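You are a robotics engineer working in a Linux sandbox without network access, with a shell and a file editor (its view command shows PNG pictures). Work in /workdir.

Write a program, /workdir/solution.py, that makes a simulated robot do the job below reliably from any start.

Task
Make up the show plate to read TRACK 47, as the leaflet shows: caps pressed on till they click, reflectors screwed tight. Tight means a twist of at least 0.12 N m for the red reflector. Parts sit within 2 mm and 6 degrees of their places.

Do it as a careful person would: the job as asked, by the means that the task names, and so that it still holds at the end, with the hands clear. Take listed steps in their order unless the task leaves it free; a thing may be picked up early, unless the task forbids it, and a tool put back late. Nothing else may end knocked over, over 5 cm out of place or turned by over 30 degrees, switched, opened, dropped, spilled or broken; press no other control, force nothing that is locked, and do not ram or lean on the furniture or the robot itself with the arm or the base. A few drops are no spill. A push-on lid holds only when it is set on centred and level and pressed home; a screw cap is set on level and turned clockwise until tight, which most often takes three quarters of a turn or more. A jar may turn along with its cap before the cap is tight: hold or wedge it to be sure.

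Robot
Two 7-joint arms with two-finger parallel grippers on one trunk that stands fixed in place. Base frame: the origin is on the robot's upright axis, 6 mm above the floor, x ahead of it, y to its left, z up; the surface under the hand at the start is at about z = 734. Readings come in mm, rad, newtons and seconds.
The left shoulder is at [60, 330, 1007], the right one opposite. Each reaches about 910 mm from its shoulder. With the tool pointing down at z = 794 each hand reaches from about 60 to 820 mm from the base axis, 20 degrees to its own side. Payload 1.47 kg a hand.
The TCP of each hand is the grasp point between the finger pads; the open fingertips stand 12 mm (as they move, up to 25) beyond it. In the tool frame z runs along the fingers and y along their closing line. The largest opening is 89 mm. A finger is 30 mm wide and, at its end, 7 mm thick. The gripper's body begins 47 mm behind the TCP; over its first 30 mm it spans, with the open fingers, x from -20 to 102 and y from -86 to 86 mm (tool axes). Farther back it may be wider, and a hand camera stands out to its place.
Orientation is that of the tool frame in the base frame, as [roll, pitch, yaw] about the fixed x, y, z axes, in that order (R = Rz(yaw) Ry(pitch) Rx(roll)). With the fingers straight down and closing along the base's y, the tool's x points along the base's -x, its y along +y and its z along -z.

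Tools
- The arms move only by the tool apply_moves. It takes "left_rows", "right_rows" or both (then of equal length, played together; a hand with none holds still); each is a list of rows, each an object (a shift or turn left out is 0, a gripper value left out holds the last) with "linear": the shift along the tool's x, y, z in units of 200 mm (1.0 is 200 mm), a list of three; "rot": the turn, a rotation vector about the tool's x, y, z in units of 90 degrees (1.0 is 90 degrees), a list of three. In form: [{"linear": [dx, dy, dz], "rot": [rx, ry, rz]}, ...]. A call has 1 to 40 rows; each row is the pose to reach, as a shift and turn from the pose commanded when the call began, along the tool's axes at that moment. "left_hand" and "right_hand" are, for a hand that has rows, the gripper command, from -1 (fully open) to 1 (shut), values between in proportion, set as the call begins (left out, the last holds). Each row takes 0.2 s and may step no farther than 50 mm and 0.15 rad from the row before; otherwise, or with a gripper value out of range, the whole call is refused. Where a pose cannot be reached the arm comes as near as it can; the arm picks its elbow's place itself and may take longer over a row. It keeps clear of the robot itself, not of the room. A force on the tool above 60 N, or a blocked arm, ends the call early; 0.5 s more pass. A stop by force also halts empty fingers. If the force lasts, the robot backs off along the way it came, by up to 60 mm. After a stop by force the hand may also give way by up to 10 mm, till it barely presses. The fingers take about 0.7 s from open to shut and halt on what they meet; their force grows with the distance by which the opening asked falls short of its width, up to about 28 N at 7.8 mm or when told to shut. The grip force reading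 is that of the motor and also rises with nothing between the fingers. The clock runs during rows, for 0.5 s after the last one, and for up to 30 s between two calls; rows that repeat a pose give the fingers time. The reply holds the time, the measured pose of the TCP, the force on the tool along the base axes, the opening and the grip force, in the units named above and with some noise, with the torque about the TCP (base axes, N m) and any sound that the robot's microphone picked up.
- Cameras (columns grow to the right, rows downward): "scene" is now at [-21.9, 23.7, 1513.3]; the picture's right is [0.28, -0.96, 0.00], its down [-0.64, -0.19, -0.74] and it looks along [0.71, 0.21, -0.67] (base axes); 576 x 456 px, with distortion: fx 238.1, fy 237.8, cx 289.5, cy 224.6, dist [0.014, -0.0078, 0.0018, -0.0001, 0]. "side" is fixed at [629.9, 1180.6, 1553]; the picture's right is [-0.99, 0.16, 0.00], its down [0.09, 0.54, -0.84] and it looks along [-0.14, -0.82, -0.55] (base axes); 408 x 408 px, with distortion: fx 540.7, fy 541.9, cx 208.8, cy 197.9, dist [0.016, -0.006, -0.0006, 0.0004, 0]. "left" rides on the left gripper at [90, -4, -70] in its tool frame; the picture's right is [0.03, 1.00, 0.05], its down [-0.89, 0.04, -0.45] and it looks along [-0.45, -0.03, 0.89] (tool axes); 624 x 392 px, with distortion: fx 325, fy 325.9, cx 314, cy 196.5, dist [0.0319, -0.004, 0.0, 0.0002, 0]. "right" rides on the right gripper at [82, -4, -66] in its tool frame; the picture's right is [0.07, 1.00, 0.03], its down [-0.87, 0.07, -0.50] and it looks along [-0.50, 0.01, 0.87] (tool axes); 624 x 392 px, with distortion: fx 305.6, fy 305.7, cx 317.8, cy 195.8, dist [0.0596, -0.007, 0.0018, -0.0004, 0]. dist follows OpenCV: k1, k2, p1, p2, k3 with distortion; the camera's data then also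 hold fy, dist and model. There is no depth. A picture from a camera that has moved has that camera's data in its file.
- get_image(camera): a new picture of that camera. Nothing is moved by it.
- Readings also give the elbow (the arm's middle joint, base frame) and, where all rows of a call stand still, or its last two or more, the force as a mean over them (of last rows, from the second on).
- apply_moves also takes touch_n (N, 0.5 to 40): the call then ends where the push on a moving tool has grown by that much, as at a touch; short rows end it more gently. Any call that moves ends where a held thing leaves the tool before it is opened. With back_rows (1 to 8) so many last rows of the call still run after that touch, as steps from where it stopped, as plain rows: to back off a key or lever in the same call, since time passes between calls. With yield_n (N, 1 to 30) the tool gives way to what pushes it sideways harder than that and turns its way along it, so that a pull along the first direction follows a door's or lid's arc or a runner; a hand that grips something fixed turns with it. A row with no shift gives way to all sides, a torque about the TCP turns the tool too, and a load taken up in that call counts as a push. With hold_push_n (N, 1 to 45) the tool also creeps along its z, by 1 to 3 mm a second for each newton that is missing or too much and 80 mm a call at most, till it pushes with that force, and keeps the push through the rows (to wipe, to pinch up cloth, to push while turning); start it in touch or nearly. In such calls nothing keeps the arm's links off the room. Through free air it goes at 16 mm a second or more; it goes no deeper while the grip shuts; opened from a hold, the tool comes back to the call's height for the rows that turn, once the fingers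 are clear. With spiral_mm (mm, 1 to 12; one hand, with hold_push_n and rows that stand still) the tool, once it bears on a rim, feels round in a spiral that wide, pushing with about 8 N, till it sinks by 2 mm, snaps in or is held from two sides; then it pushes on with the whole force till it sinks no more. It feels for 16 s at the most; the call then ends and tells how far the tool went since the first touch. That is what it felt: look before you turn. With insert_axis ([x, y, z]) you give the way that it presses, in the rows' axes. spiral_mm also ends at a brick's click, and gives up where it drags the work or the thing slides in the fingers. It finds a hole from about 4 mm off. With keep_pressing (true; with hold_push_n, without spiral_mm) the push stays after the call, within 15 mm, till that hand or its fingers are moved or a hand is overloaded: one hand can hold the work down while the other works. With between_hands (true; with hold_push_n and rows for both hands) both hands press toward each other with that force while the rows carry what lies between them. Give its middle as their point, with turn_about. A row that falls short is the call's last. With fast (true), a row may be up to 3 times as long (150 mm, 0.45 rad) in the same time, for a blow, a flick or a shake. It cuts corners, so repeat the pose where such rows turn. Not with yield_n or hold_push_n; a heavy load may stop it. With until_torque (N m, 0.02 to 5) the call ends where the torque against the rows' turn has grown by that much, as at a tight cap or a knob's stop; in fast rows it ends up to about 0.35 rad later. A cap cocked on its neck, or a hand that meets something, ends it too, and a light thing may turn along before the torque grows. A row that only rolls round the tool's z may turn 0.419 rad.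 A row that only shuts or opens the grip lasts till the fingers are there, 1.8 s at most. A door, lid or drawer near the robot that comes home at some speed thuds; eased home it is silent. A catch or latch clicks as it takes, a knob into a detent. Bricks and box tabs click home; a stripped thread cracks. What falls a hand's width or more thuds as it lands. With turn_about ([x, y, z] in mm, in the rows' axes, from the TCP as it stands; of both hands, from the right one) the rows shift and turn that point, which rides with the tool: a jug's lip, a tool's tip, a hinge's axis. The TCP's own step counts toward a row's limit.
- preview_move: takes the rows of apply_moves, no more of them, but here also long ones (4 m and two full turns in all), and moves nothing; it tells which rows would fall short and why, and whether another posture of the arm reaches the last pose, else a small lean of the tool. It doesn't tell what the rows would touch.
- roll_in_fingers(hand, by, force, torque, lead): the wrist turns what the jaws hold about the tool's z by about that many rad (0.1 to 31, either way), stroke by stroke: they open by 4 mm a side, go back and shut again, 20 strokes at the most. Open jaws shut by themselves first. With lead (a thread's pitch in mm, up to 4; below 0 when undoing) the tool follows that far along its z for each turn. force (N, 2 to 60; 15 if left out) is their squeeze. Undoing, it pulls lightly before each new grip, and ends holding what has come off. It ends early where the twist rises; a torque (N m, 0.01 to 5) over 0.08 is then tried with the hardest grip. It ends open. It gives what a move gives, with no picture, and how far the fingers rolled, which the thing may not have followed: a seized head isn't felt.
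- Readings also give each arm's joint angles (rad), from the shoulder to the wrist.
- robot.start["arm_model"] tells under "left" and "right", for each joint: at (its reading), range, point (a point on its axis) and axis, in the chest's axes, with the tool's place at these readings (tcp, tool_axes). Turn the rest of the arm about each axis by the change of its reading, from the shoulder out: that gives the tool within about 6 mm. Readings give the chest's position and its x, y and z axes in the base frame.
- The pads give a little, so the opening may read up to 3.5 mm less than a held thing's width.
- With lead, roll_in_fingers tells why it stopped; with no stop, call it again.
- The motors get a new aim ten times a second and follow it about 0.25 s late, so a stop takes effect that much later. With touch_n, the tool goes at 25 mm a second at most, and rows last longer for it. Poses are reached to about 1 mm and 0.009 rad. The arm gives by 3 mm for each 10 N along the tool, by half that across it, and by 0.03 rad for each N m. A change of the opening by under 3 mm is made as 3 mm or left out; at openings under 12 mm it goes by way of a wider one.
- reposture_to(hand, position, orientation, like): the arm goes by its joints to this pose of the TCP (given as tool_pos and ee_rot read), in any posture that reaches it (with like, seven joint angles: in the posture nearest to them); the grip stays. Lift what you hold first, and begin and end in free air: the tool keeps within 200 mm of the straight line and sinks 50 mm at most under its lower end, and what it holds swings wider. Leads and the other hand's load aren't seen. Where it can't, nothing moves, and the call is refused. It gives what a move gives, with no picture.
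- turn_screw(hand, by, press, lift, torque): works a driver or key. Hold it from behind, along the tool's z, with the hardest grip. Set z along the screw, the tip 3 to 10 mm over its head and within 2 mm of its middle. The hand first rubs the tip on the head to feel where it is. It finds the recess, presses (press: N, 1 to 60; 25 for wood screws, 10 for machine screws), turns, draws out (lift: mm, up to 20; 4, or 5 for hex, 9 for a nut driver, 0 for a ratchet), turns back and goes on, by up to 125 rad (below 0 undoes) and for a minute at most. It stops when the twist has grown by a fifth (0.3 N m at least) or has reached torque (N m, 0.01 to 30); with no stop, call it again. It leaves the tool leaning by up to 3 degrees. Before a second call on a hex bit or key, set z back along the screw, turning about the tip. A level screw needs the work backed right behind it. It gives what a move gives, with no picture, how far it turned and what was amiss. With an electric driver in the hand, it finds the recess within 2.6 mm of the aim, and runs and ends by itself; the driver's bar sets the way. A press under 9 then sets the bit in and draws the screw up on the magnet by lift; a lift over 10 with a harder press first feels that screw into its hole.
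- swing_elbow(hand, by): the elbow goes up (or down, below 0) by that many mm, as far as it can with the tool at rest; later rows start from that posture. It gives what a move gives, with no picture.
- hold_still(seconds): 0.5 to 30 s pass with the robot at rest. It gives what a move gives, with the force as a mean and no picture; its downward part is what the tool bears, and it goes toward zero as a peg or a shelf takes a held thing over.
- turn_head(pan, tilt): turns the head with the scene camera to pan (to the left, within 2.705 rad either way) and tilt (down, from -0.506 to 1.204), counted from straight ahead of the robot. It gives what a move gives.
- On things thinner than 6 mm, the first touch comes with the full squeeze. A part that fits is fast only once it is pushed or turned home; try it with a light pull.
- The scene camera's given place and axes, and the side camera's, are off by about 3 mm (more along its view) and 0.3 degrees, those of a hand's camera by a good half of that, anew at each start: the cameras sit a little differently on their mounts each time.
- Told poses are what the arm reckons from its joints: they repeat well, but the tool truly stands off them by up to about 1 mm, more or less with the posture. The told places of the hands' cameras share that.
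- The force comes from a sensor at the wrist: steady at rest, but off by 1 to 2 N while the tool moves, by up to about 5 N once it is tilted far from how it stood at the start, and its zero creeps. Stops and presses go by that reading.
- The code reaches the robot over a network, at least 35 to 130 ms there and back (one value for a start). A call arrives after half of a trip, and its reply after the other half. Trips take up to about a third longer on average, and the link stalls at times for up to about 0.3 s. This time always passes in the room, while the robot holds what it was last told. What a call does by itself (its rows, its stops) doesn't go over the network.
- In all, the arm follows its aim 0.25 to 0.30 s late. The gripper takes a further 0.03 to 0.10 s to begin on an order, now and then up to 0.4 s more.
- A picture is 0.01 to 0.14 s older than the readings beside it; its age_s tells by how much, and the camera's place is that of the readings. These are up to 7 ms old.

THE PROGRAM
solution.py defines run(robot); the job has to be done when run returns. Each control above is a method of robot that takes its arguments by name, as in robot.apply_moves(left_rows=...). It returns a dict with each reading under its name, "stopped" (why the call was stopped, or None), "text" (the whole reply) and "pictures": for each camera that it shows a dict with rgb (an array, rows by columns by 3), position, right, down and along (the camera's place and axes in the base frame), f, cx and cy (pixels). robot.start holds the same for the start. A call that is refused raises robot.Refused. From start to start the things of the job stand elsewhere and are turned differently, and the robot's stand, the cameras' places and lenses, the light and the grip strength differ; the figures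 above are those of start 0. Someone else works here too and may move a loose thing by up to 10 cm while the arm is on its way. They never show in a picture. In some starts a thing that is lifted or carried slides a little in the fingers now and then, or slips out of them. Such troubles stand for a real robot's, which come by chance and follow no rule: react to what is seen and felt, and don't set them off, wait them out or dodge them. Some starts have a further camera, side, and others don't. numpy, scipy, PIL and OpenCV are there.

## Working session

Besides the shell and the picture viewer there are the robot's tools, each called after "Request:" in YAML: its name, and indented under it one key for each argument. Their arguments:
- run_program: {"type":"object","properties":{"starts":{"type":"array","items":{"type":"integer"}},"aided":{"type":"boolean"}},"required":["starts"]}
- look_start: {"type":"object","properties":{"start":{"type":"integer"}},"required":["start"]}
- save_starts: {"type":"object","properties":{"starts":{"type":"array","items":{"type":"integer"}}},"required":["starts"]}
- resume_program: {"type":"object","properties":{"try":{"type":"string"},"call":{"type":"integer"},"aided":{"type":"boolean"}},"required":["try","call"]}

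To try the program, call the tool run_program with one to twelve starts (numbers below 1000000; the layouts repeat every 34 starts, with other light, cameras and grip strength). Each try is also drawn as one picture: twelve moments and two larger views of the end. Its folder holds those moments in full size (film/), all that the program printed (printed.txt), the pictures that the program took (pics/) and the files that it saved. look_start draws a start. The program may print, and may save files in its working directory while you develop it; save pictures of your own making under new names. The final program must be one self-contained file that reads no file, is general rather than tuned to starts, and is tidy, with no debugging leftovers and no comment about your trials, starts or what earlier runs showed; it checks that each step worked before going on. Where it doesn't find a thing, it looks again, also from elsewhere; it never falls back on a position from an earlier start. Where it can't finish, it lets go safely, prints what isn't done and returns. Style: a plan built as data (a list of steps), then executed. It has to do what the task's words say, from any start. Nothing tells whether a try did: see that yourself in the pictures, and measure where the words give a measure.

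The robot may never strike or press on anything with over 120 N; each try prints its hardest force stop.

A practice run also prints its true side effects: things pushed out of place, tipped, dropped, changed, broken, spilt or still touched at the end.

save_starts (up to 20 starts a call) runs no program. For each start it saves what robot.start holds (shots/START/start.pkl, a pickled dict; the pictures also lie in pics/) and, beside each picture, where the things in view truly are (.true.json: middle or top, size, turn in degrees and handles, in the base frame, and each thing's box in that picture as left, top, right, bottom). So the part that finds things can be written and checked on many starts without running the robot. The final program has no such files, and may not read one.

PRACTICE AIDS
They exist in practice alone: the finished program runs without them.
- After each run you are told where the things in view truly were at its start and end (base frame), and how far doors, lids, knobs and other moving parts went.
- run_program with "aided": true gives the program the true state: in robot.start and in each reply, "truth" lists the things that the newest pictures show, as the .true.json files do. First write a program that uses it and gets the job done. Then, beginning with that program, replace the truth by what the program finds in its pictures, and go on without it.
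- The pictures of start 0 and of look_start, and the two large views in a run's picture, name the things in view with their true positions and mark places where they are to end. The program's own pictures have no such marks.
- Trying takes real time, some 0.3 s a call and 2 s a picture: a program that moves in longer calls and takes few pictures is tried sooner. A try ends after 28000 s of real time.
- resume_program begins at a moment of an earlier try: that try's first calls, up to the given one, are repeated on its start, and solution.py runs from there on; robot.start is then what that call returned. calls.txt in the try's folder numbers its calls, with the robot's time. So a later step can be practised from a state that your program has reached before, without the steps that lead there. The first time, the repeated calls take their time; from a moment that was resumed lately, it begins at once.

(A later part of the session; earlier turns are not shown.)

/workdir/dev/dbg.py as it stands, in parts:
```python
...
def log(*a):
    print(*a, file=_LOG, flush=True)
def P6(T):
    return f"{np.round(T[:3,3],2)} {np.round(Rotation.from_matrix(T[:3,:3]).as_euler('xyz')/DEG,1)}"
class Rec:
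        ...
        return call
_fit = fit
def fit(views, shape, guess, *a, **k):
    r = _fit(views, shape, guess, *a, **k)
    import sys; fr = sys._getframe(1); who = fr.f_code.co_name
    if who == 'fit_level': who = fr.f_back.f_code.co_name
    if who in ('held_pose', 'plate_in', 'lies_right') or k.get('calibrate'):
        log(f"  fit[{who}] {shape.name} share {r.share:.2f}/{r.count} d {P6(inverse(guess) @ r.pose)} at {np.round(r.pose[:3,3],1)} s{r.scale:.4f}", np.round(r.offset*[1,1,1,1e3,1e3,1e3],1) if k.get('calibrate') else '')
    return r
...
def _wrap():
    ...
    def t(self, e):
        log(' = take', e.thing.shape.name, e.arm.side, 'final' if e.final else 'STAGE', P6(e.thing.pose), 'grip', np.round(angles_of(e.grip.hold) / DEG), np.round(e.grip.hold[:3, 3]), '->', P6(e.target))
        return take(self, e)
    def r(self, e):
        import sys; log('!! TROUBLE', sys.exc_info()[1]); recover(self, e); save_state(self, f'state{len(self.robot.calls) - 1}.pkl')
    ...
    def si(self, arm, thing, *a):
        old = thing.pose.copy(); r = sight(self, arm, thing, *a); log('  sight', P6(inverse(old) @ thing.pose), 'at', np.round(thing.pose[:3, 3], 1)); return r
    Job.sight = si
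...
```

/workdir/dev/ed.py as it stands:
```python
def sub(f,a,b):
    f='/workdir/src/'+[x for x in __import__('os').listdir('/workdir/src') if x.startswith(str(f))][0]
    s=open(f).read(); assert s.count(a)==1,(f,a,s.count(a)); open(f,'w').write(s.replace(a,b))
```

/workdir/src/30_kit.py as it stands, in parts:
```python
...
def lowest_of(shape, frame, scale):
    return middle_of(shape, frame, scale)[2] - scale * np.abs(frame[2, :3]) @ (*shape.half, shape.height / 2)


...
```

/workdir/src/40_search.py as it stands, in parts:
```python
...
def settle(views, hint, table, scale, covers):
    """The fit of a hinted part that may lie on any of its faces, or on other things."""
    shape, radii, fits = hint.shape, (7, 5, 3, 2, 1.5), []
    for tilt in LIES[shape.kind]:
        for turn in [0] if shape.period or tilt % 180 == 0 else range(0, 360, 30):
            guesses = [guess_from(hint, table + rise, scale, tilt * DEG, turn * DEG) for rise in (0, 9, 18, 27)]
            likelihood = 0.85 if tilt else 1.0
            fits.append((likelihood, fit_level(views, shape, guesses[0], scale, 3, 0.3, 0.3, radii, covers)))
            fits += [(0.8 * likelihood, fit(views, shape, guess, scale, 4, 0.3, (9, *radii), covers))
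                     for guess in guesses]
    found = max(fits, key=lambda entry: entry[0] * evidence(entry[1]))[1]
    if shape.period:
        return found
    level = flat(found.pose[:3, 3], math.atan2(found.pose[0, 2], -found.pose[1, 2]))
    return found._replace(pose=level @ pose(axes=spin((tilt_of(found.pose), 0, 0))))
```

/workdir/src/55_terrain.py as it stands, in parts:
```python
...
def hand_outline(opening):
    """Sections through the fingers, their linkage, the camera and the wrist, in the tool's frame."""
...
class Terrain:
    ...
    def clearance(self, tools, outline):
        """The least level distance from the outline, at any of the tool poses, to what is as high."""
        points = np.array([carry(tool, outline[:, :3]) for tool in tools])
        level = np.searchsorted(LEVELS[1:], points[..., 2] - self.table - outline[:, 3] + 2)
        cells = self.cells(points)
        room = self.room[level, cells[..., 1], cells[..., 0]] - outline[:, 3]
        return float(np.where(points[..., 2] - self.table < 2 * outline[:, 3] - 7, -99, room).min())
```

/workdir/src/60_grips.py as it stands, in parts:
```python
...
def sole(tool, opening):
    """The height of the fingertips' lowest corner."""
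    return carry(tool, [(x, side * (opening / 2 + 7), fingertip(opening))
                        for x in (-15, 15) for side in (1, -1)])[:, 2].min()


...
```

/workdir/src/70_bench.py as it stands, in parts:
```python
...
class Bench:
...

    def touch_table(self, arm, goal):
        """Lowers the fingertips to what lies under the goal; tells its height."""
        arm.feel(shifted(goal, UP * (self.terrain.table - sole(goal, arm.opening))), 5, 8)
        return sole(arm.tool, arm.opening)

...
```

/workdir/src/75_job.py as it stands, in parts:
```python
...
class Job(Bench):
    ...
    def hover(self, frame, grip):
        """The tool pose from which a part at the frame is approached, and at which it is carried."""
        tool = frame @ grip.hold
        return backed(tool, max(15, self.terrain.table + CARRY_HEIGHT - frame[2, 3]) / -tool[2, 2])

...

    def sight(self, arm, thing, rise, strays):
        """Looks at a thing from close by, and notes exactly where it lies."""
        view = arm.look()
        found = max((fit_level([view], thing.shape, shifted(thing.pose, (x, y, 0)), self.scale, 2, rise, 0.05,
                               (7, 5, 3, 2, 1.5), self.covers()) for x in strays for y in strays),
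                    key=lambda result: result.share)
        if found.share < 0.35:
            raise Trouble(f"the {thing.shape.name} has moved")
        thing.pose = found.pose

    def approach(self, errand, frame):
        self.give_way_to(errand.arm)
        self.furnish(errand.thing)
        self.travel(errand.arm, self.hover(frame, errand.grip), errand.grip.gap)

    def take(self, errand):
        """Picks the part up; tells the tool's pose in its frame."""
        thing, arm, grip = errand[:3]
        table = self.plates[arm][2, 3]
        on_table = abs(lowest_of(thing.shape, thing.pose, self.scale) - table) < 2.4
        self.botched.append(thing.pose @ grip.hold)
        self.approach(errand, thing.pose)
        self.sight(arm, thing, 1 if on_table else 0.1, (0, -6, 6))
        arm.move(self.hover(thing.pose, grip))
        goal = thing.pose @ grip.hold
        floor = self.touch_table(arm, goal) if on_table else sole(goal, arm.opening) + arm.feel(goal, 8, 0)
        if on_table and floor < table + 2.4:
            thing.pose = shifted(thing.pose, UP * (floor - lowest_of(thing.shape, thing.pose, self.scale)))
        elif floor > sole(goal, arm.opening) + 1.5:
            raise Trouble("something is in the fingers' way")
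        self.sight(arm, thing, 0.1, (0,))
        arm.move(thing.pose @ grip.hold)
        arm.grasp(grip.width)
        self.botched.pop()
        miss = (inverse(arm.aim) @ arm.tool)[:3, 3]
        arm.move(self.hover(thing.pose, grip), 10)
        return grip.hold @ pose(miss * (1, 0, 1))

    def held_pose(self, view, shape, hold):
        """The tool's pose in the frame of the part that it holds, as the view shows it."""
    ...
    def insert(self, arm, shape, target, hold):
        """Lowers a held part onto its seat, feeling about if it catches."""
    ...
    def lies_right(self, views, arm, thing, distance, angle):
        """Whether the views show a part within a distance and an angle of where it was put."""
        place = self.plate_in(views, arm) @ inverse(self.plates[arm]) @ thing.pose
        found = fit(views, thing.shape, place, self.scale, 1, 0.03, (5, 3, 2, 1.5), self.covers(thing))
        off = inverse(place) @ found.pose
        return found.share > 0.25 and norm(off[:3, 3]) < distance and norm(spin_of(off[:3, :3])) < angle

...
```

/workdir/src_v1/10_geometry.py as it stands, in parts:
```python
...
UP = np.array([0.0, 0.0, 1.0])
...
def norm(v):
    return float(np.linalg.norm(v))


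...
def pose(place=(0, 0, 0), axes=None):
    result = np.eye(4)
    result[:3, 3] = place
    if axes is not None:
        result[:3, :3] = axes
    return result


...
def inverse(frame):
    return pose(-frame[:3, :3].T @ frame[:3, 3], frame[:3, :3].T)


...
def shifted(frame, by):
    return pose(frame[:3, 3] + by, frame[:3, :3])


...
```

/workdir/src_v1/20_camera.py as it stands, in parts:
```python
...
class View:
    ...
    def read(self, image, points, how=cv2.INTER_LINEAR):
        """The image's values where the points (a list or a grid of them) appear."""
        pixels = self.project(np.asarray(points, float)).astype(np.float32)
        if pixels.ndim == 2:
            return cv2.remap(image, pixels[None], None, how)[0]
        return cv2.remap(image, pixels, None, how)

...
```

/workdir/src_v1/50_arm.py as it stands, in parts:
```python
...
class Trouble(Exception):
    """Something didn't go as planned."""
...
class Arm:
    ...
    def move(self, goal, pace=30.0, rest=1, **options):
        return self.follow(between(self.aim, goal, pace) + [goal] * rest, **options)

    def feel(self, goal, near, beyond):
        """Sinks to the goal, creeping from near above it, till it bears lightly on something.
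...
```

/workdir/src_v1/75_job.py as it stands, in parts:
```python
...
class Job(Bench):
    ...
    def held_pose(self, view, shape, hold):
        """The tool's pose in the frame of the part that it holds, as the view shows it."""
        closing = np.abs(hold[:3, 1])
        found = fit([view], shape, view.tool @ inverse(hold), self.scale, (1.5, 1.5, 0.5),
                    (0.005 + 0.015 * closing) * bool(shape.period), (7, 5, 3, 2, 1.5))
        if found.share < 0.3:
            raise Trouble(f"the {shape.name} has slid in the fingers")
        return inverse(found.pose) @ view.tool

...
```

```bash
cd /workdir && grep -v '^   #\|true' runs/029_start12/log.txt | cut -c1-170 | head -40; ls runs/023_start3/state*; grep "#46[2-9] " runs/021_start3/log.txt | cut -c1-120
```

```text
== tile R (-61.55, 0, 6.1) call 2
  >look_about [602.   5. 817.]
  settle tile R [609.5    7.5  755.29] [  3.4   0.1 -83.6] low 7.0 share 0.93/699
  settle tile R [609.5    7.5  755.28] [  3.4   0.2 -83.6] low 7.0 share 0.93/699
  settle tile R [609.5    7.51 755.28] [  3.4   0.2 -83.6] low 7.0 share 0.92/699
  settle tile R [609.54   7.22 754.87] [  3.2  -0.1 -83.7] low 6.7 share 0.80/699
 = found [('tile R', '[609.54   7.22 754.87] [  3.2  -0.1 -83.7]')]
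 = take tile R left STAGE [609.54   7.22 754.87] [  3.2  -0.1 -83.7] grip [ 0. 16.  0.] [10.  0. 31.] -> [450.62 -70.35 746.97] [ -0.1   0.  -84.8]
  sight [-0.62  0.42  0.04] [-0.   0.  -0.5] at [609.9   7.9 754.9]
  gap[take] tile -0.15
  sight [-0.59  0.26  0.05] [ 0.   0.  -0.3] at [610.1   8.5 755. ]
  gap[set_down] tile -0.32
 = take tile R left final [450.62 -70.35 746.97] [ -0.1   0.  -84.8] grip [180.  -0.   0.] [ 3.  0. 28.] -> [601.72   6.06 753.  ] [ -0.1   0.  -84.8]
  sight [ 1.2  -0.48 -0.48] [0.  0.  0.6] at [450.2 -71.6 746.5]
  gap[touch_table] tile -0.20
  sight [ 0.33 -0.1   0.03] [ 0.   0.  -0.2] at [450.2 -71.9 746.7]
  fit[held_pose] tile R share 0.53/208 d [ 0.56 -0.21  0.06] [0.  0.  0.1] at [601.2   6.4 788.3] s1.0153 
  fit[plate_in] plate share 0.56/170 d [-0.49  0.05 -0.07] [ 0.   0.  -0.1] at [607.3 -55.7 746.7] s1.0153 
  fit[held_pose] tile R share 0.50/208 d [-0.07 -0.06  0.51] [-0.   0.  -0.1] at [601.6   6.6 770.8] s1.0153 
  fit[plate_in] plate share 0.53/148 d [-0.6  -0.04  0.17] [ 0.   0.  -0.1] at [607.3 -55.6 747. ] s1.0153 
  gap[insert] tile 1.15
  fit[plate_in] plate share 0.61/179 d [-0.14 -0.09 -0.  ] [ 0.   0.  -0.1] at [607.2 -56.  746.8] s1.0153 
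  fit[lies_right] tile R share 0.71/233 d [ 0.28 -0.3   0.14] [-0.3 -0.5  0.4] at [601.5   6.5 753.3] s1.0153 
== tile A (-33.25, 0, 6.1) call 54
 = take tile A right final [706.4  -32.58 746.78] [   0.     0.  -178.4] grip [ 0. -0.  0.] [ 3.  0. 28.] -> [604.14 -22.52 752.91] [ -0.    0.  -84.9]
  sight [-0.81  0.67 -0.35] [ 0.   0.  -0.3] at [707.2 -33.2 746.4]
  gap[touch_table] tile -0.01
  sight [-0.4  -0.24 -0.03] [0. 0. 0.] at [707.6 -33.  746.8]
  fit[held_pose] tile A share 0.65/167 d [-1.36 -0.38  0.03] [-0.  0. -0.] at [604.2 -22.5 790. ] s1.0153 
  fit[plate_in] plate share 0.57/119 d [-0.65  0.44  0.46] [0. 0. 0.] at [607.5 -55.5 747.2] s1.0153 
  fit[held_pose] tile A share 0.66/167 d [-0.07 -0.    0.05] [0. 0. 0.] at [605.1 -22.2 770.9] s1.0153 
  fit[plate_in] plate share 0.61/90 d [-0.54  0.4   0.18] [0.  0.  0.1] at [607.5 -55.6 746.9] s1.0153 
  gap[insert] tile 0.32
  fit[plate_in] plate share 0.73/152 d [-0.16  0.34  0.33] [0.  0.  0.1] at [607.4 -56.  747. ] s1.0153 
  fit[lies_right] tile A share 0.81/193 d [0.79 0.23 0.04] [-0.1 -0.1 -0.2] at [605.  -22.5 753.5] s1.0153 
runs/023_start3/state.pkl
   #462 682.6 apply l 6  [666.5, 12.3, 806.5] F[-0.1, 0.0, 0.1] Tz0.0 w18.8 q3=-0.49 
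   #463 684.4 apply l 9  [555.1, 65.7, 806.3] F[0.9, -0.3, 0.7] Tz-0.02 w9.2 q3=-0.552 row 7: the held thing left the to
   #464 685.9 apply l 3 {'left_hand': 0.47} [555.2, 66.1, 806.2] F[0.3, 0.2, 0.6] Tz0.0 w23.2 q3=-0.552 
   #465 687.1 apply l 3  [557.0, 66.5, 821.0] F[0.1, 0.1, 0.7] Tz-0.02 w23.2 q3=-0.56 
   #466 688.3 repos l 0  [556.3, 65.8, 821.4] F[-0.1, 0.3, 0.6] Tz-0.01 w23.2 q3=-0.257 
   #467 690.8 apply l 9  [559.5, 60.2, 836.6] F[0.2, 0.3, 0.6] Tz-0.01 w23.2 q3=-0.131 
   #468 693.2 apply l 9  [563.7, 53.8, 853.5] F[-0.1, 0.1, 0.8] Tz-0.01 w23.2 q3=0.026 
   #469 694.4 repos l 0  [563.6, 53.7, 853.5] F[0.2, 0.5, 0.7] Tz-0.02 w23.2 q3=-0.283 
```

```bash
cd /workdir && dev/R 023_start3 "" 8 4 "job.things = [t for t in job.things if t.shape is not RAIL]
    for t in job.things:
        if t.shape.kind == 'tile' and t.shape.name[-1] in POCKETS:
            t.seat = (POCKETS[t.shape.name[-1]], 0, FLOOR); t.pose = job.seat_pose(job.arms[0], t.seat)"; python3 -c "
import pickle; d=pickle.load(open('runs/023_start3/state.pkl','rb')); print(d.keys(), [t[0] for t in d['things']])"
```

```text
1744 solution.py
dict_keys(['plates', 'off', 'homes', 'scale', 'things', 'h']) ['cap', 'tile R', 'cap', 'rail', 'cap', 'rail', 'reflector', 'reflector', 'cap', 'tile 1', 'tile P', 'tile T', 'tile K', 'tile C', 'tile A', 'tile 7', 'tile 4']
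```

Request:
resume_program:
  try: "021_start3"
  call: 466
  aided: true

```text
start 3: the program ran to its end; ended at 1165 s after 235 calls; force stops 0; side effects: none; picture: runs/030_start3/film.png
truly, at the start (base frame, mm): letter t tile middle [633.0, 237.0, 742.0], turned -117.0 degrees; letter r tile middle [443.0, -53.0, 742.0], turned 119.0 degrees; letter a tile middle [408.0, 347.0, 742.0], turned -45.0 degrees; letter c tile middle [791.0, 250.0, 742.0], turned 137.0 degrees; letter k tile middle [436.0, 244.0, 742.0], turned 106.0 degrees; figure four tile middle [555.0, 353.0, 742.0], turned -108.0 degrees; figure seven tile middle [736.0, 318.0, 742.0], turned 44.0 degrees; clamp rail middle [670.0, -35.0, 742.0], turned -77.0 degrees; clamp rail middle [730.0, 23.0, 742.0], turned -81.0 degrees; black push cap middle [442.0, -143.0, 743.0], turned 93.0 degrees; black push cap middle [736.0, -134.0, 743.0], turned 67.0 degrees; black push cap middle [709.0, -48.0, 743.0], turned 123.0 degrees; black push cap middle [582.0, -363.0, 743.0], turned 162.0 degrees; red reflector middle [609.0, -258.0, 746.0], turned -35.0 degrees; red reflector middle [525.0, -268.0, 746.0], turned 12.0 degrees; show plate back middle [575.0, -29.0, 753.0], turned -87.0 degrees
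truly, at the end (base frame, mm): letter t tile middle [571.0, 62.0, 749.0], turned -87.0 degrees; letter r tile middle [573.0, 33.0, 749.0], turned -87.0 degrees; letter a tile middle [574.0, 4.0, 749.0], turned -87.0 degrees; letter c tile middle [575.0, -25.0, 749.0], turned -87.0 degrees; letter k tile middle [577.0, -54.0, 749.0], turned -87.0 degrees; figure four tile middle [578.0, -92.0, 749.0], turned -87.0 degrees; figure seven tile middle [580.0, -122.0, 749.0], turned -87.0 degrees; clamp rail middle [608.0, -28.0, 752.0], turned -87.0 degrees; clamp rail middle [543.0, -32.0, 752.0], turned -87.0 degrees; black push cap middle [442.0, -143.0, 743.0], turned 93.0 degrees; black push cap middle [736.0, -134.0, 743.0], turned 67.0 degrees; black push cap middle [709.0, -48.0, 743.0], turned 123.0 degrees; black push cap middle [582.0, -363.0, 743.0], turned 162.0 degrees; red reflector middle [609.0, -258.0, 746.0], turned -35.0 degrees; red reflector middle [525.0, -268.0, 746.0], turned 12.0 degrees; figure one tile middle [529.0, 283.0, 742.0], turned -39.0 degrees
Once more, since the rail has moved.
Once more, since the part slipped from the left hand.
Done: the plate reads TRACK 47.
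```

```bash
cd /workdir && grep -v '^   #\|true\|plate_in\|held_pose' runs/030_start3/log.txt | cut -c1-150 | sed 's/  */ /g' | awk '/settle/{s=$0;next}{if(s)print s;s="";print}' | head -80; grep "true clamp" runs/030_start3/log.txt | awk '{print $4,$5,$6,$8,$10}' | uniq | tr '\n' ';'
```

```text
== inspect tile call 2
 fit[lies_right] tile R share 0.84/343 d [ 0.53 -0.02 1.21] [-0.7 -0.1 0.3] at [571.6 32.3 744.7] s1.0201 
 fit[lies_right] tile T share 1.00/122 d [ 0.27 -0.44 1.57] [-0.7 -0. 0.1] at [569.8 61.4 745. ] s1.0201 
 fit[lies_right] tile K share 0.85/625 d [-0.54 -0.34 1.34] [-0.1 0.6 0.1] at [575.3 -53.2 744.9] s1.0201 
 fit[lies_right] tile C share 0.89/630 d [-0.35 -0.48 1.24] [-0.6 -0.5 0.1] at [573.8 -24.5 744.7] s1.0201 
 fit[lies_right] tile A share 0.88/529 d [ 0.12 -0.48 1. ] [-0.5 -0.1 0.3] at [572.5 3.8 744.5] s1.0201 
 fit[lies_right] tile 7 share 0.92/232 d [0.35 0.27 0.82] [-0.3 -0.5 -0.3] at [ 579.1 -121.8 744.4] s1.0201 
 fit[lies_right] tile 4 share 0.85/332 d [-0.75 -0.37 1.31] [-0.3 -0.9 -0.2] at [577.1 -91.9 744.8] s1.0201 
== rail (0, 31.6, 9.7) call 12
 >look_about [574. -30. 737.]
 = found []
 >look_about [571. 50. 737.]
 = found []
 >look_about [ 578. -109. 737.]
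 settle rail [654.31 2.1 746.4 ] [ 88.1 -0.1 -88.1] low -0.7 share 0.74/336
 = found [('rail', '[654.08 1.92 745.8 ] [ 88.1 -0.1 -88.1]')]
 >look_about [721. 57. 737.]
 = found []
 >look_about [ 728. -102. 737.]
 settle rail [477.8 -2.4 745.78] [ 88.1 -0.1 -96. ] low -1.3 share 0.74/341
 = found [('rail', '[477.57 -2.63 745.11] [ 88.1 -0.1 -96. ]')]
 = take rail left STAGE [654.08 1.92 745.8 ] [ 88.1 -0.1 -88.1] grip [ 0. -0. -88.] [ 0. 27. 7.] -> [359.3 -39.79 743.54] [ 43.1 -0. -87.3]
 sight [-6. -1.75 -0.47] [-0. -0.2 0. ] at [654.3 7.9 744. ]
 gap[touch_table] rail 1.58
!! TROUBLE the rail has moved
 >look_about [654. 8. 748.]
 settle rail [654.55 -4.82 746.12] [ 90. 0. -88.1] low -0.2 share 0.63/356
 = found [('rail', '[654.55 -4.82 746.12] [ 90. 0. -88.1]')]
 = take rail left STAGE [654.55 -4.82 746.12] [ 90. 0. -88.1] grip [ 0. -0. -90.] [ 0. 27. 6.] -> [359.43 -39.78 743.76] [ 44.9 -0. -87.3]
 sight [ 0. -1.93 -0.1 ] [ 0. -0.1 -0. ] at [654.6 -4.8 744.2]
 gap[touch_table] rail 1.52
 sight [-0. -0. -0.14] [ 0. -0. -0.] at [654.8 -4.8 747.7]
!! TROUBLE the part slipped from the left hand
 >look_about [655. -5. 748.]
 settle rail [644.29 0.73 736.31] [ 0. 0. -86.6] low -0.7 share 0.67/430
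 = found [('rail', '[644.29 0.73 736.31] [ 0. 0. -86.6]')]
 = take rail left STAGE [644.29 0.73 736.31] [ 0. 0. -86.6] grip [ -0. 16. -16.] [ 0. 6. 33.] -> [413.65 24.07 737.11] [ -0.1 -0. -87.3]
 sight [ 3.89 -0.56 -2.03] [ 0. 0. -0.] at [644. -3.2 734.3]
 gap[touch_table] rail -0.83
 sight [-3.65 0.85 -0.1 ] [0. 0. 0.] at [644.6 0.5 736.1]
 gap[set_down] rail -1.15
 = take rail left final [413.65 24.07 737.11] [ -0.1 -0. -87.3] grip [180. -0. 0.] [ 0. 0. 30.] -> [606.71 -28.02 746.85] [ -0.1 -0. -87.3]
 sight [-0.33 -0.5 -1.34] [ 0. 0. -0.4] at [413.1 24.4 735.8]
 gap[touch_table] rail -0.09
 sight [ 0.9 0.13 -0.04] [ 0. 0. -0.2] at [413.3 23.5 736.9]
 gap[insert] rail -0.44
 fit[lies_right] rail share 0.84/166 d [ 0.27 -0.5 -1.13] [-0.2 0.5 0. ] at [606.6 -28.7 745.5] s1.0201 
== rail (0, -31.6, 9.7) call 147
 = take rail left STAGE [477.57 -2.63 745.11] [ 88.1 -0.1 -96. ] grip [ 0. -0. -88.] [ 0. 27. 7.] -> [417.52 24.25 743.45] [ 43.1 -0. -87.3]
 sight [ 0. -1.58 -0.19] [-0. -0.1 0. ] at [477.7 -2.7 743.5]
 gap[touch_table] rail -0.11
 sight [ 0. -0.02 -0.35] [ 0. -0.3 -0. ] at [478. -2.7 746.4]
 gap[set_down] rail -0.30
 >look_about [418. 24. 743.]
 settle rail [414.46 21.79 735.88] [ 1.3 0. -87.8] low -1.4 share 0.65/410
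 = found [('rail', '[414.46 21.79 735.88] [ 1.3 0. -87.8]')]
 = take rail left STAGE [414.46 21.79 735.88] [ 1.3 0. -87.8] grip [ 0. -0. 0.] [ 0. 0. 26.] -> [476.24 -3.59 737.06] [ -0.1 -0. -87.3]
 sight [0.76 0.22 0.07] [ 0. 0. -0.] at [414.7 21. 735.9]
 gap[touch_table] rail -0.29
 sight [-0.77 0.29 -0.03] [-0. 0. -0.2] at [415. 21.8 737. ]
 gap[set_down] rail -0.38
 = take rail left final [476.24 -3.59 737.06] [ -0.1 -0. -87.3] grip [180. -0. 0.] [ 0. 0. 30.] -> [542.31 -31.09 746.91] [ -0.1 -0. -87.3]
 sight [-0.54 -0.26 -1.25] [0. 0. 0.2] at [476. -3.1 735.8]
 gap[touch_table] rail -0.25
 sight [ 0.82 0.2 -0.04] [ 0. 0. -0.1] at [476.2 -3.9 736.7]
 gap[insert] rail -0.97
 fit[lies_right] rail share 0.86/166 d [ 0.29 1.08 -0.89] [-0.8 0.4 0.2] at [542.6 -32.1 745.7] s1.0201 
== inspect rail call 224
 fit[lies_right] rail share 0.79/290 d [-0.83 0.02 -1.37] [-0.8 0. 0. ] at [607.1 -27.5 745.3] s1.0201 
 fit[lies_right] rail share 0.73/302 d [ 0.56 0.83 -1.08] [0.3 0.3 0.2] at [542.8 -32. 745.6] s1.0201 
[649.0, 0.0, 746.0] -88.0 90;[473.0, -4.0, 746.0] -96.0 90;[649.0, 0.0, 746.0] -88.0 90;[473.0, -4.0, 746.0] -96.0 90;[649.0, 0.0, 746.0] -88.0 90;[473.0, -4.0, 746.0] -96.0 90;[649.0, 0.0, 746.0] -88.0 90;[473.0, -4.0, 746.0] -96.0 90;[649.0, 0.0, 746.0] -88.0 90;[645.0, 1.0, 742.0] -87.0 0;[413.0, 24.0, 742.0] -88.0 0;[473.0, -4.0, 746.0] -96.0 90;[413.0, 24.0, 742.0] -88.0 0;[473.0, -4.0, 746.0] -96.0 90;[607.0, -27.0, 784.0] -87.0 0;[607.0, -28.0, 779.0] -87.0 0;[607.0, -28.0, 752.0] -87.0 0;[473.0, -4.0, 746.0] -96.0 90;[415.0, 22.0, 742.0] -88.0 0;[477.0, -3.0, 742.0] -87.0 0;[607.0, -28.0, 752.0] -87.0 0;[542.0, -30.0, 784.0] -87.0 0;[607.0, -28.0, 752.0] -87.0 0;[542.0, -32.0, 779.0] -87.0 0;[608.0, -28.0, 752.0] -87.0 0;[543.0, -32.0, 752.0] -87.0 0;[608.0, -28.0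, 752.0] -87.0 0;[543.0, -32.0, 752.0] -87.0 0;[608.0, -28.0, 752.0] -87.0 0;[543.0, -32.0, 752.0] -87.0 0;[608.0, -28.0, 752.0] -87.0 0;[543.0, -32.0, 752.0] -87.0 0;
```

```bash
cd /workdir && grep -B14 "slipped" runs/030_start3/log.txt | grep -v true | cut -c1-170; dev/V 030_start3 60 96 c
```

```text
   #83 pic
  sight [ 0.   -1.93 -0.1 ] [ 0.  -0.1 -0. ] at [654.6  -4.8 744.2]
   #84 896.2 apply l 2  [648.9, -4.3, 806.0] F[0.3, 0.1, 1.2] Tz-0.02 w23.2 q3=175.8 
   #85 898.5 apply l 8 {'touch_n': 2.5} [649.4, -4.4, 766.8] F[0.2, 0.4, 1.1] Tz-0.02 w23.2 q3=172.0 
   #86 900.3 apply l 14 {'touch_n': 2.5} [649.5, -4.3, 763.1] F[0.1, 0.4, 1.4] Tz-0.02 w23.2 q3=170.9 row 6: touch
   #87 901.4 apply l 2  [649.6, -4.3, 763.1] F[-0.7, 1.1, 3.8] Tz-0.02 w23.2 q3=170.9 
  gap[touch_table] rail 1.52
   #88 pic
  sight [-0.   -0.   -0.14] [ 0. -0. -0.] at [654.8  -4.8 747.7]
   #89 902.5 apply l 2  [649.4, -5.0, 774.0] F[0.3, 0.0, 0.8] Tz0.0 w23.2 q3=172.1 
   #90 904.5 apply l 3 {'left_hand': 0.84} [649.1, -5.0, 774.3] F[0.4, 0.2, 0.8] Tz-0.02 w10.8 q3=172.0 
   #91 905.8 apply l 5  [648.8, -4.7, 805.4] F[0.0, 0.0, 0.5] Tz-0.02 w6.4 q3=176.2 row 5: the held thing left the tool; the commanded pose is now the measured one
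!! TROUBLE the part slipped from the left hand
```

View /workdir/dev/m1.png

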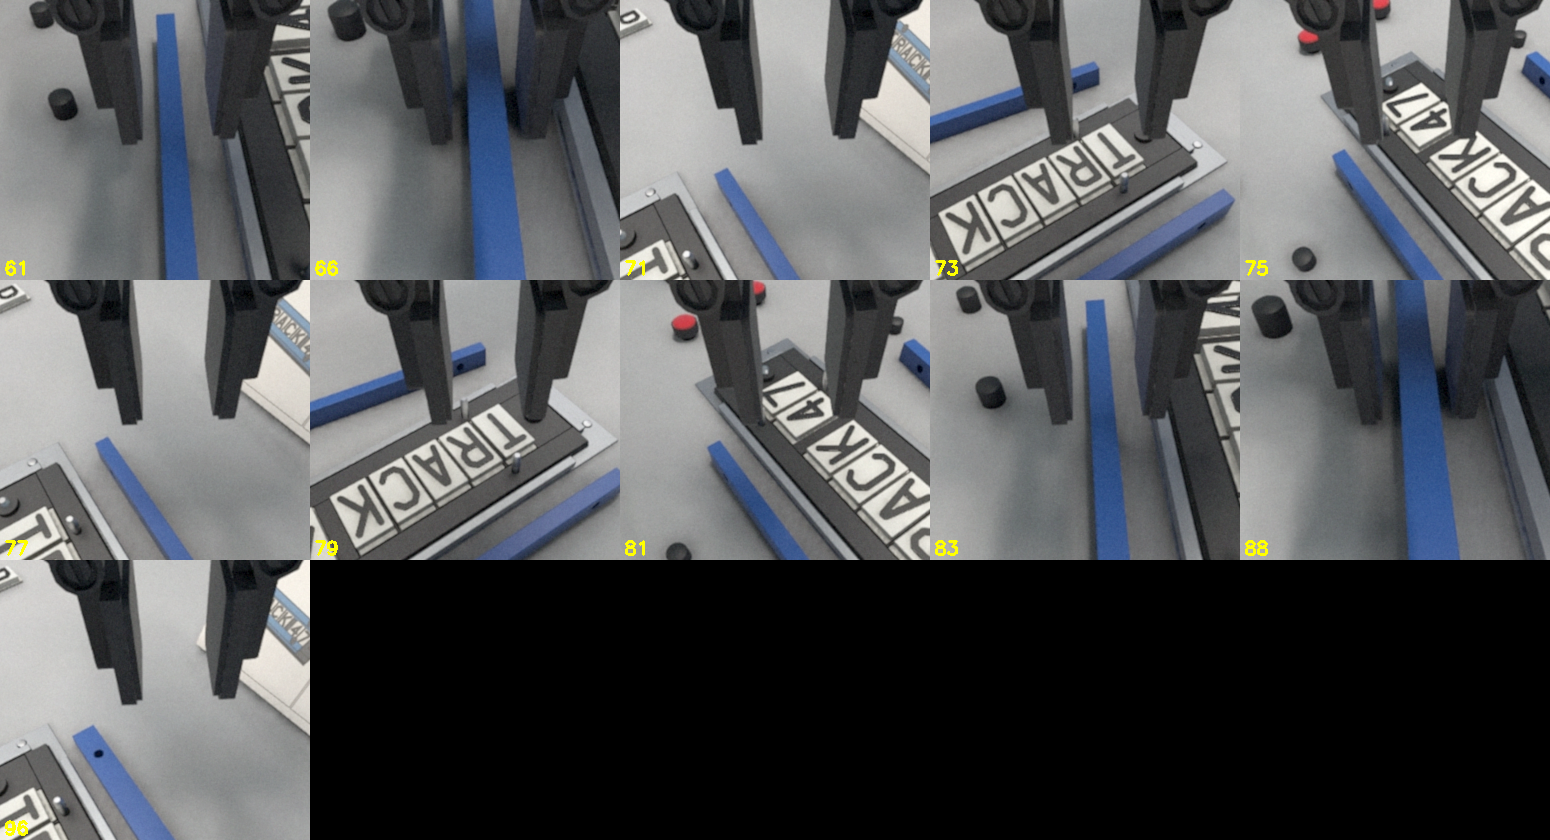

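```bash
cd /workdir && python3 - <<'E'
import sys,re; sys.path.insert(0,'dev')
from ed import sub
s=open('src/75_job.py').read(); a=s.index('    def take('); b=s.index('        arm.move(thing.pose @ grip.hold)\n')
s=s[:a]+'''    def take(self, errand):
        """Picks the part up; tells the tool's pose in its frame."""
        def rest_at(height):
            thing.pose = shifted(thing.pose, UP * (height - lowest_of(thing.shape, thing.pose, self.scale)))

        thing, arm, grip = errand[:3]
        table = self.plates[arm][2, 3]
        on_table = abs(lowest_of(thing.shape, thing.pose, self.scale) - table) < 2.5
        if on_table:
            rest_at(table)
        self.botched.append(thing.pose @ grip.hold)
        self.approach(errand, thing.pose)
        self.sight(arm, thing, (0, -6, 6))
        arm.move(self.hover(thing.pose, grip))
        goal = thing.pose @ grip.hold
        if on_table and self.terrain.clearance([self.grounded(goal, grip.gap)], hand_outline(grip.gap)) > 2:
            above = self.touch_table(arm, goal) - table
            rest_at(table + above)
        else:
            above = arm.feel(goal, 8, 0)
        if above > 3:
            raise Trouble("something is in the fingers' way")
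        self.sight(arm, thing, (0,))
'''+s[b:]
open('src/75_job.py','w').write(s)
sub(75,"def sight(self, arm, thing, rise, strays):","def sight(self, arm, thing, strays):")
sub(75,"self.scale, 2, rise, 0.05,","self.scale, 2, 0.15, 0.05,")
sub(75,"if found.share < 0.35:\n            raise Trouble(f\"the {thing.shape.name} has moved\")","if found.share < 0.3:\n            raise Trouble(f\"the {thing.shape.name} has moved\")")
sub(70,'''    def touch_table(self, arm, goal):
        """Lowers the fingertips to what lies under the goal; tells its height."""
        arm.feel(shifted(goal, UP * (self.terrain.table - sole(goal, arm.opening))), 5, 8)
''','''    def grounded(self, tool, opening):
        return shifted(tool, UP * (self.terrain.table - sole(tool, opening)))

    def touch_table(self, arm, goal):
        """Lowers the fingertips to what lies under the goal; tells its height."""
        arm.feel(self.grounded(goal, arm.opening), 5, 8)
''')
sub(40,"guesses[0], scale, 3, 0.3, 0.3, radii","guesses[0], scale, 3, 0.8, 0.3, radii")
sub(75,"norm(off[:3, 3]) < distance","norm(off[:3, 3] * (1, 1, 0.7)) < distance")
s=open('dev/dbg.py').read()
s=s.replace("    if who in ('held_pose'","    _SH.append(r.share)\n    if who in ('held_pose'").replace("_fit = fit\n","_fit = fit; _SH = []\n")
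s=s.replace("old = thing.pose.copy(); r = sight(self, arm, thing, *a); log('  sight', P6(inverse(old) @ thing.pose), 'at', np.round(thing.pose[:3, 3], 1)); return r",
"""old = thing.pose.copy(); _SH.clear()
        try: return sight(self, arm, thing, *a)
        finally: log(f'  sight{len(_SH)} {thing.shape.kind} {max(_SH):.2f}', P6(inverse(old) @ thing.pose), 'at', np.round(thing.pose[:3, 3], 1))""")
open('dev/dbg.py','w').write(s)
E
tail -3 runs/028_start8/calls.txt; cat runs/028_start8/printed.txt; dev/R 027_start8 76 1 0 "job.things = [t for t in job.things if t.shape.period or t.pose[0,3] > 500 and t.shape is CAP and t not in job.loose(CAP)[:2]]; log([(t.shape.name, t.pose[:2,3].round()) for t in job.things if not t.shape.period])
    for sh, seat in ((CAP, (PIN_X, -PIN_Y, CAP_SEAT)), (REFLECTOR, (STUD_X, 0, BOSS))):
        job.hunches = [np.array([440, -30, 750.])]; _WANT[0] = sh.kind; job.seek(sh)
    for sh, seat in ((CAP, (PIN_X, -PIN_Y, CAP_SEAT)), (REFLECTOR, (STUD_X, 0, BOSS))):
        _WANT[0] = sh.kind
        for k in range(6):
            ts = [t for t in job.seek(sh) if tilt_of(t.pose) > 0.1]
            if not ts: break
            e = job.fetching_errand(ts[0], seat, 0) or job.fetching_errand(ts[0], seat, -9)
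            try:
                job.take(e); job.set_down(e)
            except Trouble as t:
                print(t); job.recover(e)"
```

```text
166 305.5 s get_image
167 309.6 s apply_moves
168 309.6 s get_image
the cap has moved
cap aimed [484.6   9.  756.8] [482.0, 8.0, 754.0] 93.0 88 44
the part slipped from the right hand
reflector aimed [425.4 -77.1 760.9] [426.0, -74.0, 760.0] 180.0 90 92
1766 solution.py
```

Request:
resume_program:
  try: "028_start8"
  call: 168
  aided: true

```text
start 8: the program ran to its end; ended at 4392 s after 1313 calls; force stops 0; side effects: none; picture: runs/031_start8/film.png
truly, at the start (base frame, mm): letter t tile middle [569.0, 216.0, 753.0], turned -123.0 degrees; letter r tile middle [481.0, 84.0, 753.0], turned 103.0 degrees; letter a tile middle [706.0, 294.0, 753.0], turned 84.0 degrees; letter c tile middle [668.0, 377.0, 753.0], turned 31.0 degrees; letter k tile middle [424.0, 327.0, 753.0], turned -83.0 degrees; figure four tile middle [544.0, 424.0, 753.0], turned -54.0 degrees; figure seven tile middle [812.0, 302.0, 753.0], turned 45.0 degrees; clamp rail middle [661.0, -78.0, 753.0], turned -95.0 degrees; clamp rail middle [716.0, -2.0, 753.0], turned -103.0 degrees; black push cap middle [480.0, -72.0, 754.0], turned 107.0 degrees; black push cap middle [447.0, -20.0, 754.0], turned -146.0 degrees; black push cap middle [656.0, -306.0, 754.0], turned 27.0 degrees; black push cap middle [465.0, -251.0, 754.0], turned -133.0 degrees; red reflector middle [527.0, -189.0, 756.0], turned -95.0 degrees; red reflector middle [565.0, -336.0, 756.0], turned 48.0 degrees; figure one tile middle [523.0, 319.0, 753.0], turned -147.0 degrees
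truly, at the end (base frame, mm): letter t tile middle [569.0, 216.0, 753.0], turned -123.0 degrees; letter r tile middle [481.0, 84.0, 753.0], turned 103.0 degrees; letter a tile middle [706.0, 294.0, 753.0], turned 84.0 degrees; letter c tile middle [668.0, 377.0, 753.0], turned 31.0 degrees; letter k tile middle [424.0, 327.0, 753.0], turned -83.0 degrees; figure four tile middle [544.0, 424.0, 753.0], turned -54.0 degrees; figure seven tile middle [812.0, 302.0, 753.0], turned 45.0 degrees; clamp rail middle [661.0, -78.0, 753.0], turned -95.0 degrees; clamp rail middle [716.0, -2.0, 753.0], turned -103.0 degrees; black push cap middle [412.0, -88.0, 754.0], turned 108.0 degrees; black push cap middle [398.0, 37.0, 754.0], turned 27.0 degrees; black push cap middle [656.0, -306.0, 754.0], turned 27.0 degrees; black push cap middle [465.0, -251.0, 754.0], turned -133.0 degrees; red reflector middle [367.0, 115.0, 756.0], turned 103.0 degrees; red reflector middle [454.0, -163.0, 756.0], turned -62.0 degrees; figure one tile middle [523.0, 319.0, 753.0], turned -147.0 degrees
Stopped, since no reflector is to be seen. Not done: resume.
```

```bash
cd /workdir && cat > dev/E <<'E'
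#!/bin/bash
# E run: events with sights and gaps
grep -v '^   #\|true\|plate_in\|held_pose' /workdir/runs/$1/log.txt | sed 's/  */ /g; s/\[ /[/g; s/ \]/]/g' | cut -c1-${W:-150} | awk '/^ settle/{s=$0;next}{if(s)print s;s="";print}'
E
chmod +x dev/E; dev/E 031_start8 | head -80
```

```text
[('cap', array([656., -307.]))]
 >look_about [440. -30. 750.]
 settle cap [464.8 -251.31 746.39] [0. 0. 180.] low -1.7 share 0.84/228
 = found [('cap', '[412. -88.2 746.81] [0. 0. -180.]'), ('cap', '[487.68 8.38 754.38] [90. -0. -87.1]'), ('cap', '[465.06 -250.98 746.87] [0. 0. -180.
 >look_about [440. -30. 750.]
 settle reflector [659.63 -64.28 768.68] [71. 0. 85.2] low 9.5 share 0.22/248
 = found [('reflector', '[425.3 -57.03 764.06] [176.6 -0. -11.2]')]
 >look_about [405. -70. 748.]
 settle reflector [678.46 -77.91 742.91] [3.1 0. 67.8] low -5.8 share 0.20/180
 = found []
 >look_about [408. 90. 748.]
 settle reflector [449.95 -129.89 763.9] [176.3 0. 104.6] low -1.7 share 0.54/329
 = found [('reflector', '[450.15 -129.56 764.29] [176.3 0. 104.6]')]
 = take cap left STAGE [487.68 8.38 754.38] [90. -0. -87.1] grip [-90. -90. -180.] [-0. 22. 15.] -> [398.15 36.65 751.45] [30. 0.1 179.2]
 sight9 cap 0.99 [0.04 -0.03 -0.25] [0. 0.9 0.] at [487.9 8.4 754.8]
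 gap[touch_table] cap -0.29
 sight1 cap 0.58 [0.2 0.03 -0.54] [-0. -0.9 -0.] at [488.5 8.2 754.5]
 gap[set_down] cap -1.14
 >look_about [398. 37. 751.]
 settle cap [398.02 37.28 747.8] [0. 0. 180.] low -0.6 share 0.72/228
 = found [('cap', '[398.02 37.28 747.8] [0. 0. 180.]')]
 = take reflector left STAGE [425.3 -57.03 764.06] [176.6 -0. -11.2] grip [-90. -3. 180.] [0. 1. -14.] -> [369.89 90.46 766.99] [116.6 0.1 179.2]
 sight9 reflector 0.62 [0.21 0.35 0.] [0. 0. 0.] at [425.4 -57.4 765.9]
 gap[touch_table] reflector -0.25
 sight1 reflector 0.52 [-0.16 -0.38 -0.04] [0. 0. 0.] at [425.3 -57. 765.6]
 gap[set_down] reflector -0.76
 >look_about [370. 90. 767.]
 settle reflector [524.4 13.15 775.53] [94.1 -0. 89.9] low 14.2 share 0.20/274
 = found []
 >look_about [408. 90. 748.]
 settle reflector [526.79 0.21 765.82] [79.7 0. 89.1] low 5.9 share 0.21/250
 = found []
 >look_about [405. -70. 748.]
 settle reflector [596.3 -136.7 756.29] [97.6 0. 96.] low -6.0 share 0.25/307
 = found []
 >look_about [410. 250. 748.]
 settle reflector [543.84 124.17 760.04] [75.6 0. -174.7] low 0.3 share 0.21/249
 = found []
 >look_about [578. 88. 748.]
 settle reflector [637.89 -97.92 782.03] [70.3 0. 84.6] low 22.6 share 0.12/249
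 = found []
 >look_about [575. -72. 748.]
 settle reflector [670.69 -4.13 753.46] [70.2 0. -94.4] low -6.0 share 0.18/180
 = found []
 >look_about [580. 248. 749.]
 settle reflector [711.76 90.89 766.44] [86.5 0. 78.3] low 6.3 share 0.13/247
 = found []
 >look_about [403. -229. 748.]
 settle reflector [207.29 -316.78 748.09] [0. 0. 180.] low 0.0 share 0.00/0
 = found []
 >look_about [412. 410. 749.]
 settle reflector [213.96 183.86 748.42] [0. 0. 180.] low 0.0 share 0.00/0
 = found []
 >look_about [728. 86. 749.]
 settle reflector [557.77 -6.12 754.65] [34.7 0. 46.7] low -0.4 share 0.17/248
 = found []
 >look_about [573. -232. 748.]
 settle reflector [643.98 -54.62 787.97] [77.5 0. 85.1] low 28.5 share 0.18/276
 = found []
 >look_about [582. 408. 749.]
 settle reflector [674.15 469.51 748.42] [0. 0. 180.] low 0.0 share 0.00/0
 = found []
 >look_about [725. -74. 749.]
 settle reflector [619.52 127.85 752.93] [89.7 -0. -90.3] low -7.2 share 0.28/299
 = found []
 >look_about [730. 246. 749.]
 settle reflector [721.69 432.63 748.42] [0. 0. 180.] low 0.0 share 0.00/0
 = found []
 >look_about [723. -234. 748.]
 settle reflector [554.56 -119.87 767.06] [102. 0. 1.6] low 4.0 share 0.22/299
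 = found []
 >look_about [732. 406. 749.]
 settle reflector [630.1 589.31 748.42] [0. 0. 180.] low 0.0 share 0.00/0
 = found []
 >look_about [401. -389. 748.]
 settle reflector [252.05 -488.07 748.09] [0. 0. 180.] low 0.0 share 0.00/0
 = found []
 >look_about [571. -392. 748.]
 settle reflector [627.38 -493.36 748.09] [0. 0. 180.] low 0.0 share 0.00/0
 = found []
```

```bash
cd /workdir && cat > dev/T <<'E'
#!/usr/bin/env python3
# T run kind: the distinct true states of things of a kind, with the call at which first seen
import sys,pickle
C=pickle.load(open(f'/workdir/runs/{sys.argv[1]}/calls.pkl','rb')); seen=set()
for n,c in enumerate(C):
    if c[0]=='get_image':
        for t in c[2].get('truth') or []:
            if sys.argv[2] in t['name'] and 'centre' in t:
                k=(tuple(int(x) for x in t['centre']),t['tilt'])
                if k not in seen: seen.add(k); print(f'#{n}',*k,end='; ')
print()
E
chmod +x dev/T; dev/T 031_start8 refl; dev/T 031_start8 cap; grep -n "look_about \[370\|look_about \[4[04]. \|= take" runs/031_start8/log.txt | cut -c1-60 | head -12;  grep -A32 "look_about \[370" runs/031_start8/log.txt | grep "pic\|settle" | cut -c1-120
```

```text
#1 (425, -58, 756) 180; #1 (451, -129, 756) 180; #156 (367, 115, 756) 180; #512 (455, -163, 760) 90; #924 (454, -163, 756) 180; 
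#1 (412, -88, 754) 0; #1 (482, 8, 754) 88; #1 (656, -306, 754) 0; #1 (465, -251, 754) 0; #117 (398, 37, 754) 0; 
168: = take cap left STAGE [487.68   8.38 754.38] [ 90.   -0
228: = take reflector left STAGE [425.3  -57.03 764.06] [176
253:  >look_about [370.  90. 767.]
1026: = take reflector right STAGE [ 450.15 -129.56  764.29]
1870: = take reflector right STAGE [ 454.71 -174.14  759.46]
   #156 pic
   #158 pic
   #160 pic
  settle reflector [569.96 124.2  775.27] [37.5  0.  91.7] low 19.7 share 0.37/84
  settle reflector [366.98 115.55 764.72] [180.   0.   0.] low -0.5 share 0.60/329
  settle reflector [512.64  14.57 761.11] [43.3  0.  89.2] low 4.7 share 0.48/60
  settle reflector [366.98 115.55 764.72] [180.   0.   0.] low -0.5 share 0.59/329
  settle reflector [118.89  53.53 787.12] [ 90.   0. 120.] low 27.0 share 0.00/45
  settle reflector [366.97 115.55 764.73] [180.   0.   0.] low -0.5 share 0.59/329
  settle reflector [103.29 108.68 787.12] [90.  0. 60.] low 27.0 share 0.00/34
   #162 pic
   #164 pic
   #168 pic
```

```bash
cd /workdir && grep -A40 "look_about \[370" runs/031_start8/log.txt | grep "settle" | tail -1; sed -n '1026,1085p;1870,1900p' runs/031_start8/log.txt | grep -v 'apply\|repos\|true' | sed 's/  */ /g' | cut -c1-150 | tr '\n' '|' | fold -w 4000;  dev/V 031_start8 505 530
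```

```text
  settle reflector [524.4   13.15 775.53] [94.1 -0.  89.9] low 14.2 share 0.20/274
 = take reflector right STAGE [ 450.15 -129.56 764.29] [176.3 0. 104.6] grip [-90. -20. 180.] [ -0. 13. -10.] -> [ 453.22 -156.16 761.2 ] [96.4 -0. -0| #485 pic| sight9 reflector 0.75 [-0.02 1.52 0.35] [0. 0. 0.] at [ 451.6 -129.2 765.4]| gap[touch_table] reflector 0.06| #490 pic| sight1 reflector 0.58 [0.05 2.3 0.16] [0. 0. 0.] at [ 453.9 -128.6 766. ]| gap[set_down] reflector 5.03| >look_about [ 453. -156. 761.]| #512 pic| #514 pic| #516 pic| settle reflector [ 454.64 -154.27 759.05] [90. 0. -0.6] low -1.1 share 0.78/300| settle reflector [ 633.45 -167.84 767.8 ] [ 61. 0. -158.3] low 9.1 share 0.54/83| settle reflector [ 454.63 -154.27 759.03] [90. 0. -0.4] low -1.1 share 0.79/300| settle reflector [ 329.07 -473.44 777.57] [149.9 0. 179.3] low 8.7 share 0.67/39| settle reflector [552.09 117.24 761.91] [ 105.8 0. -121.4] low -2.3 share 0.55/109| settle reflector [ 599.77 -125.32 757.72] [ 95.4 0. 176.8] low -3.9 share 0.32/216| settle reflector [ 454.67 -154.28 759.15] [90.8 0. -0.7] low -1.2 share 0.80/301| #518 pic| #520 pic| #522 pic| settle reflector [ 454.48 -174.47 759.04] [ 90. 0. 179.2] low -0.7 share 0.56/275| #526 pic| = take reflector right STAGE [ 454.71 -174.14 759.46] [ 90. 0. 179.2] grip [ 90. -74. -0.] [-0. 20. 20.] -> [ 453.12 -163.03 749.76] [10.1 -0. -0.8]| #897 pic| sight9 reflector 0.64 [-0.37 0.02 0.91] [ 0. 2.5 -0. ] at [ 455.1 -173.2 759.8]| gap[touch_table] reflector -0.23| #902 pic| sight1 reflector 0.50 [ 0.44 -0.06 -0. ] [-0. 0.1 0. ] at [ 454.7 -173.3 759.9]| gap[set_down] reflector -0.25| >look_about [ 453. -163. 750.]|
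```

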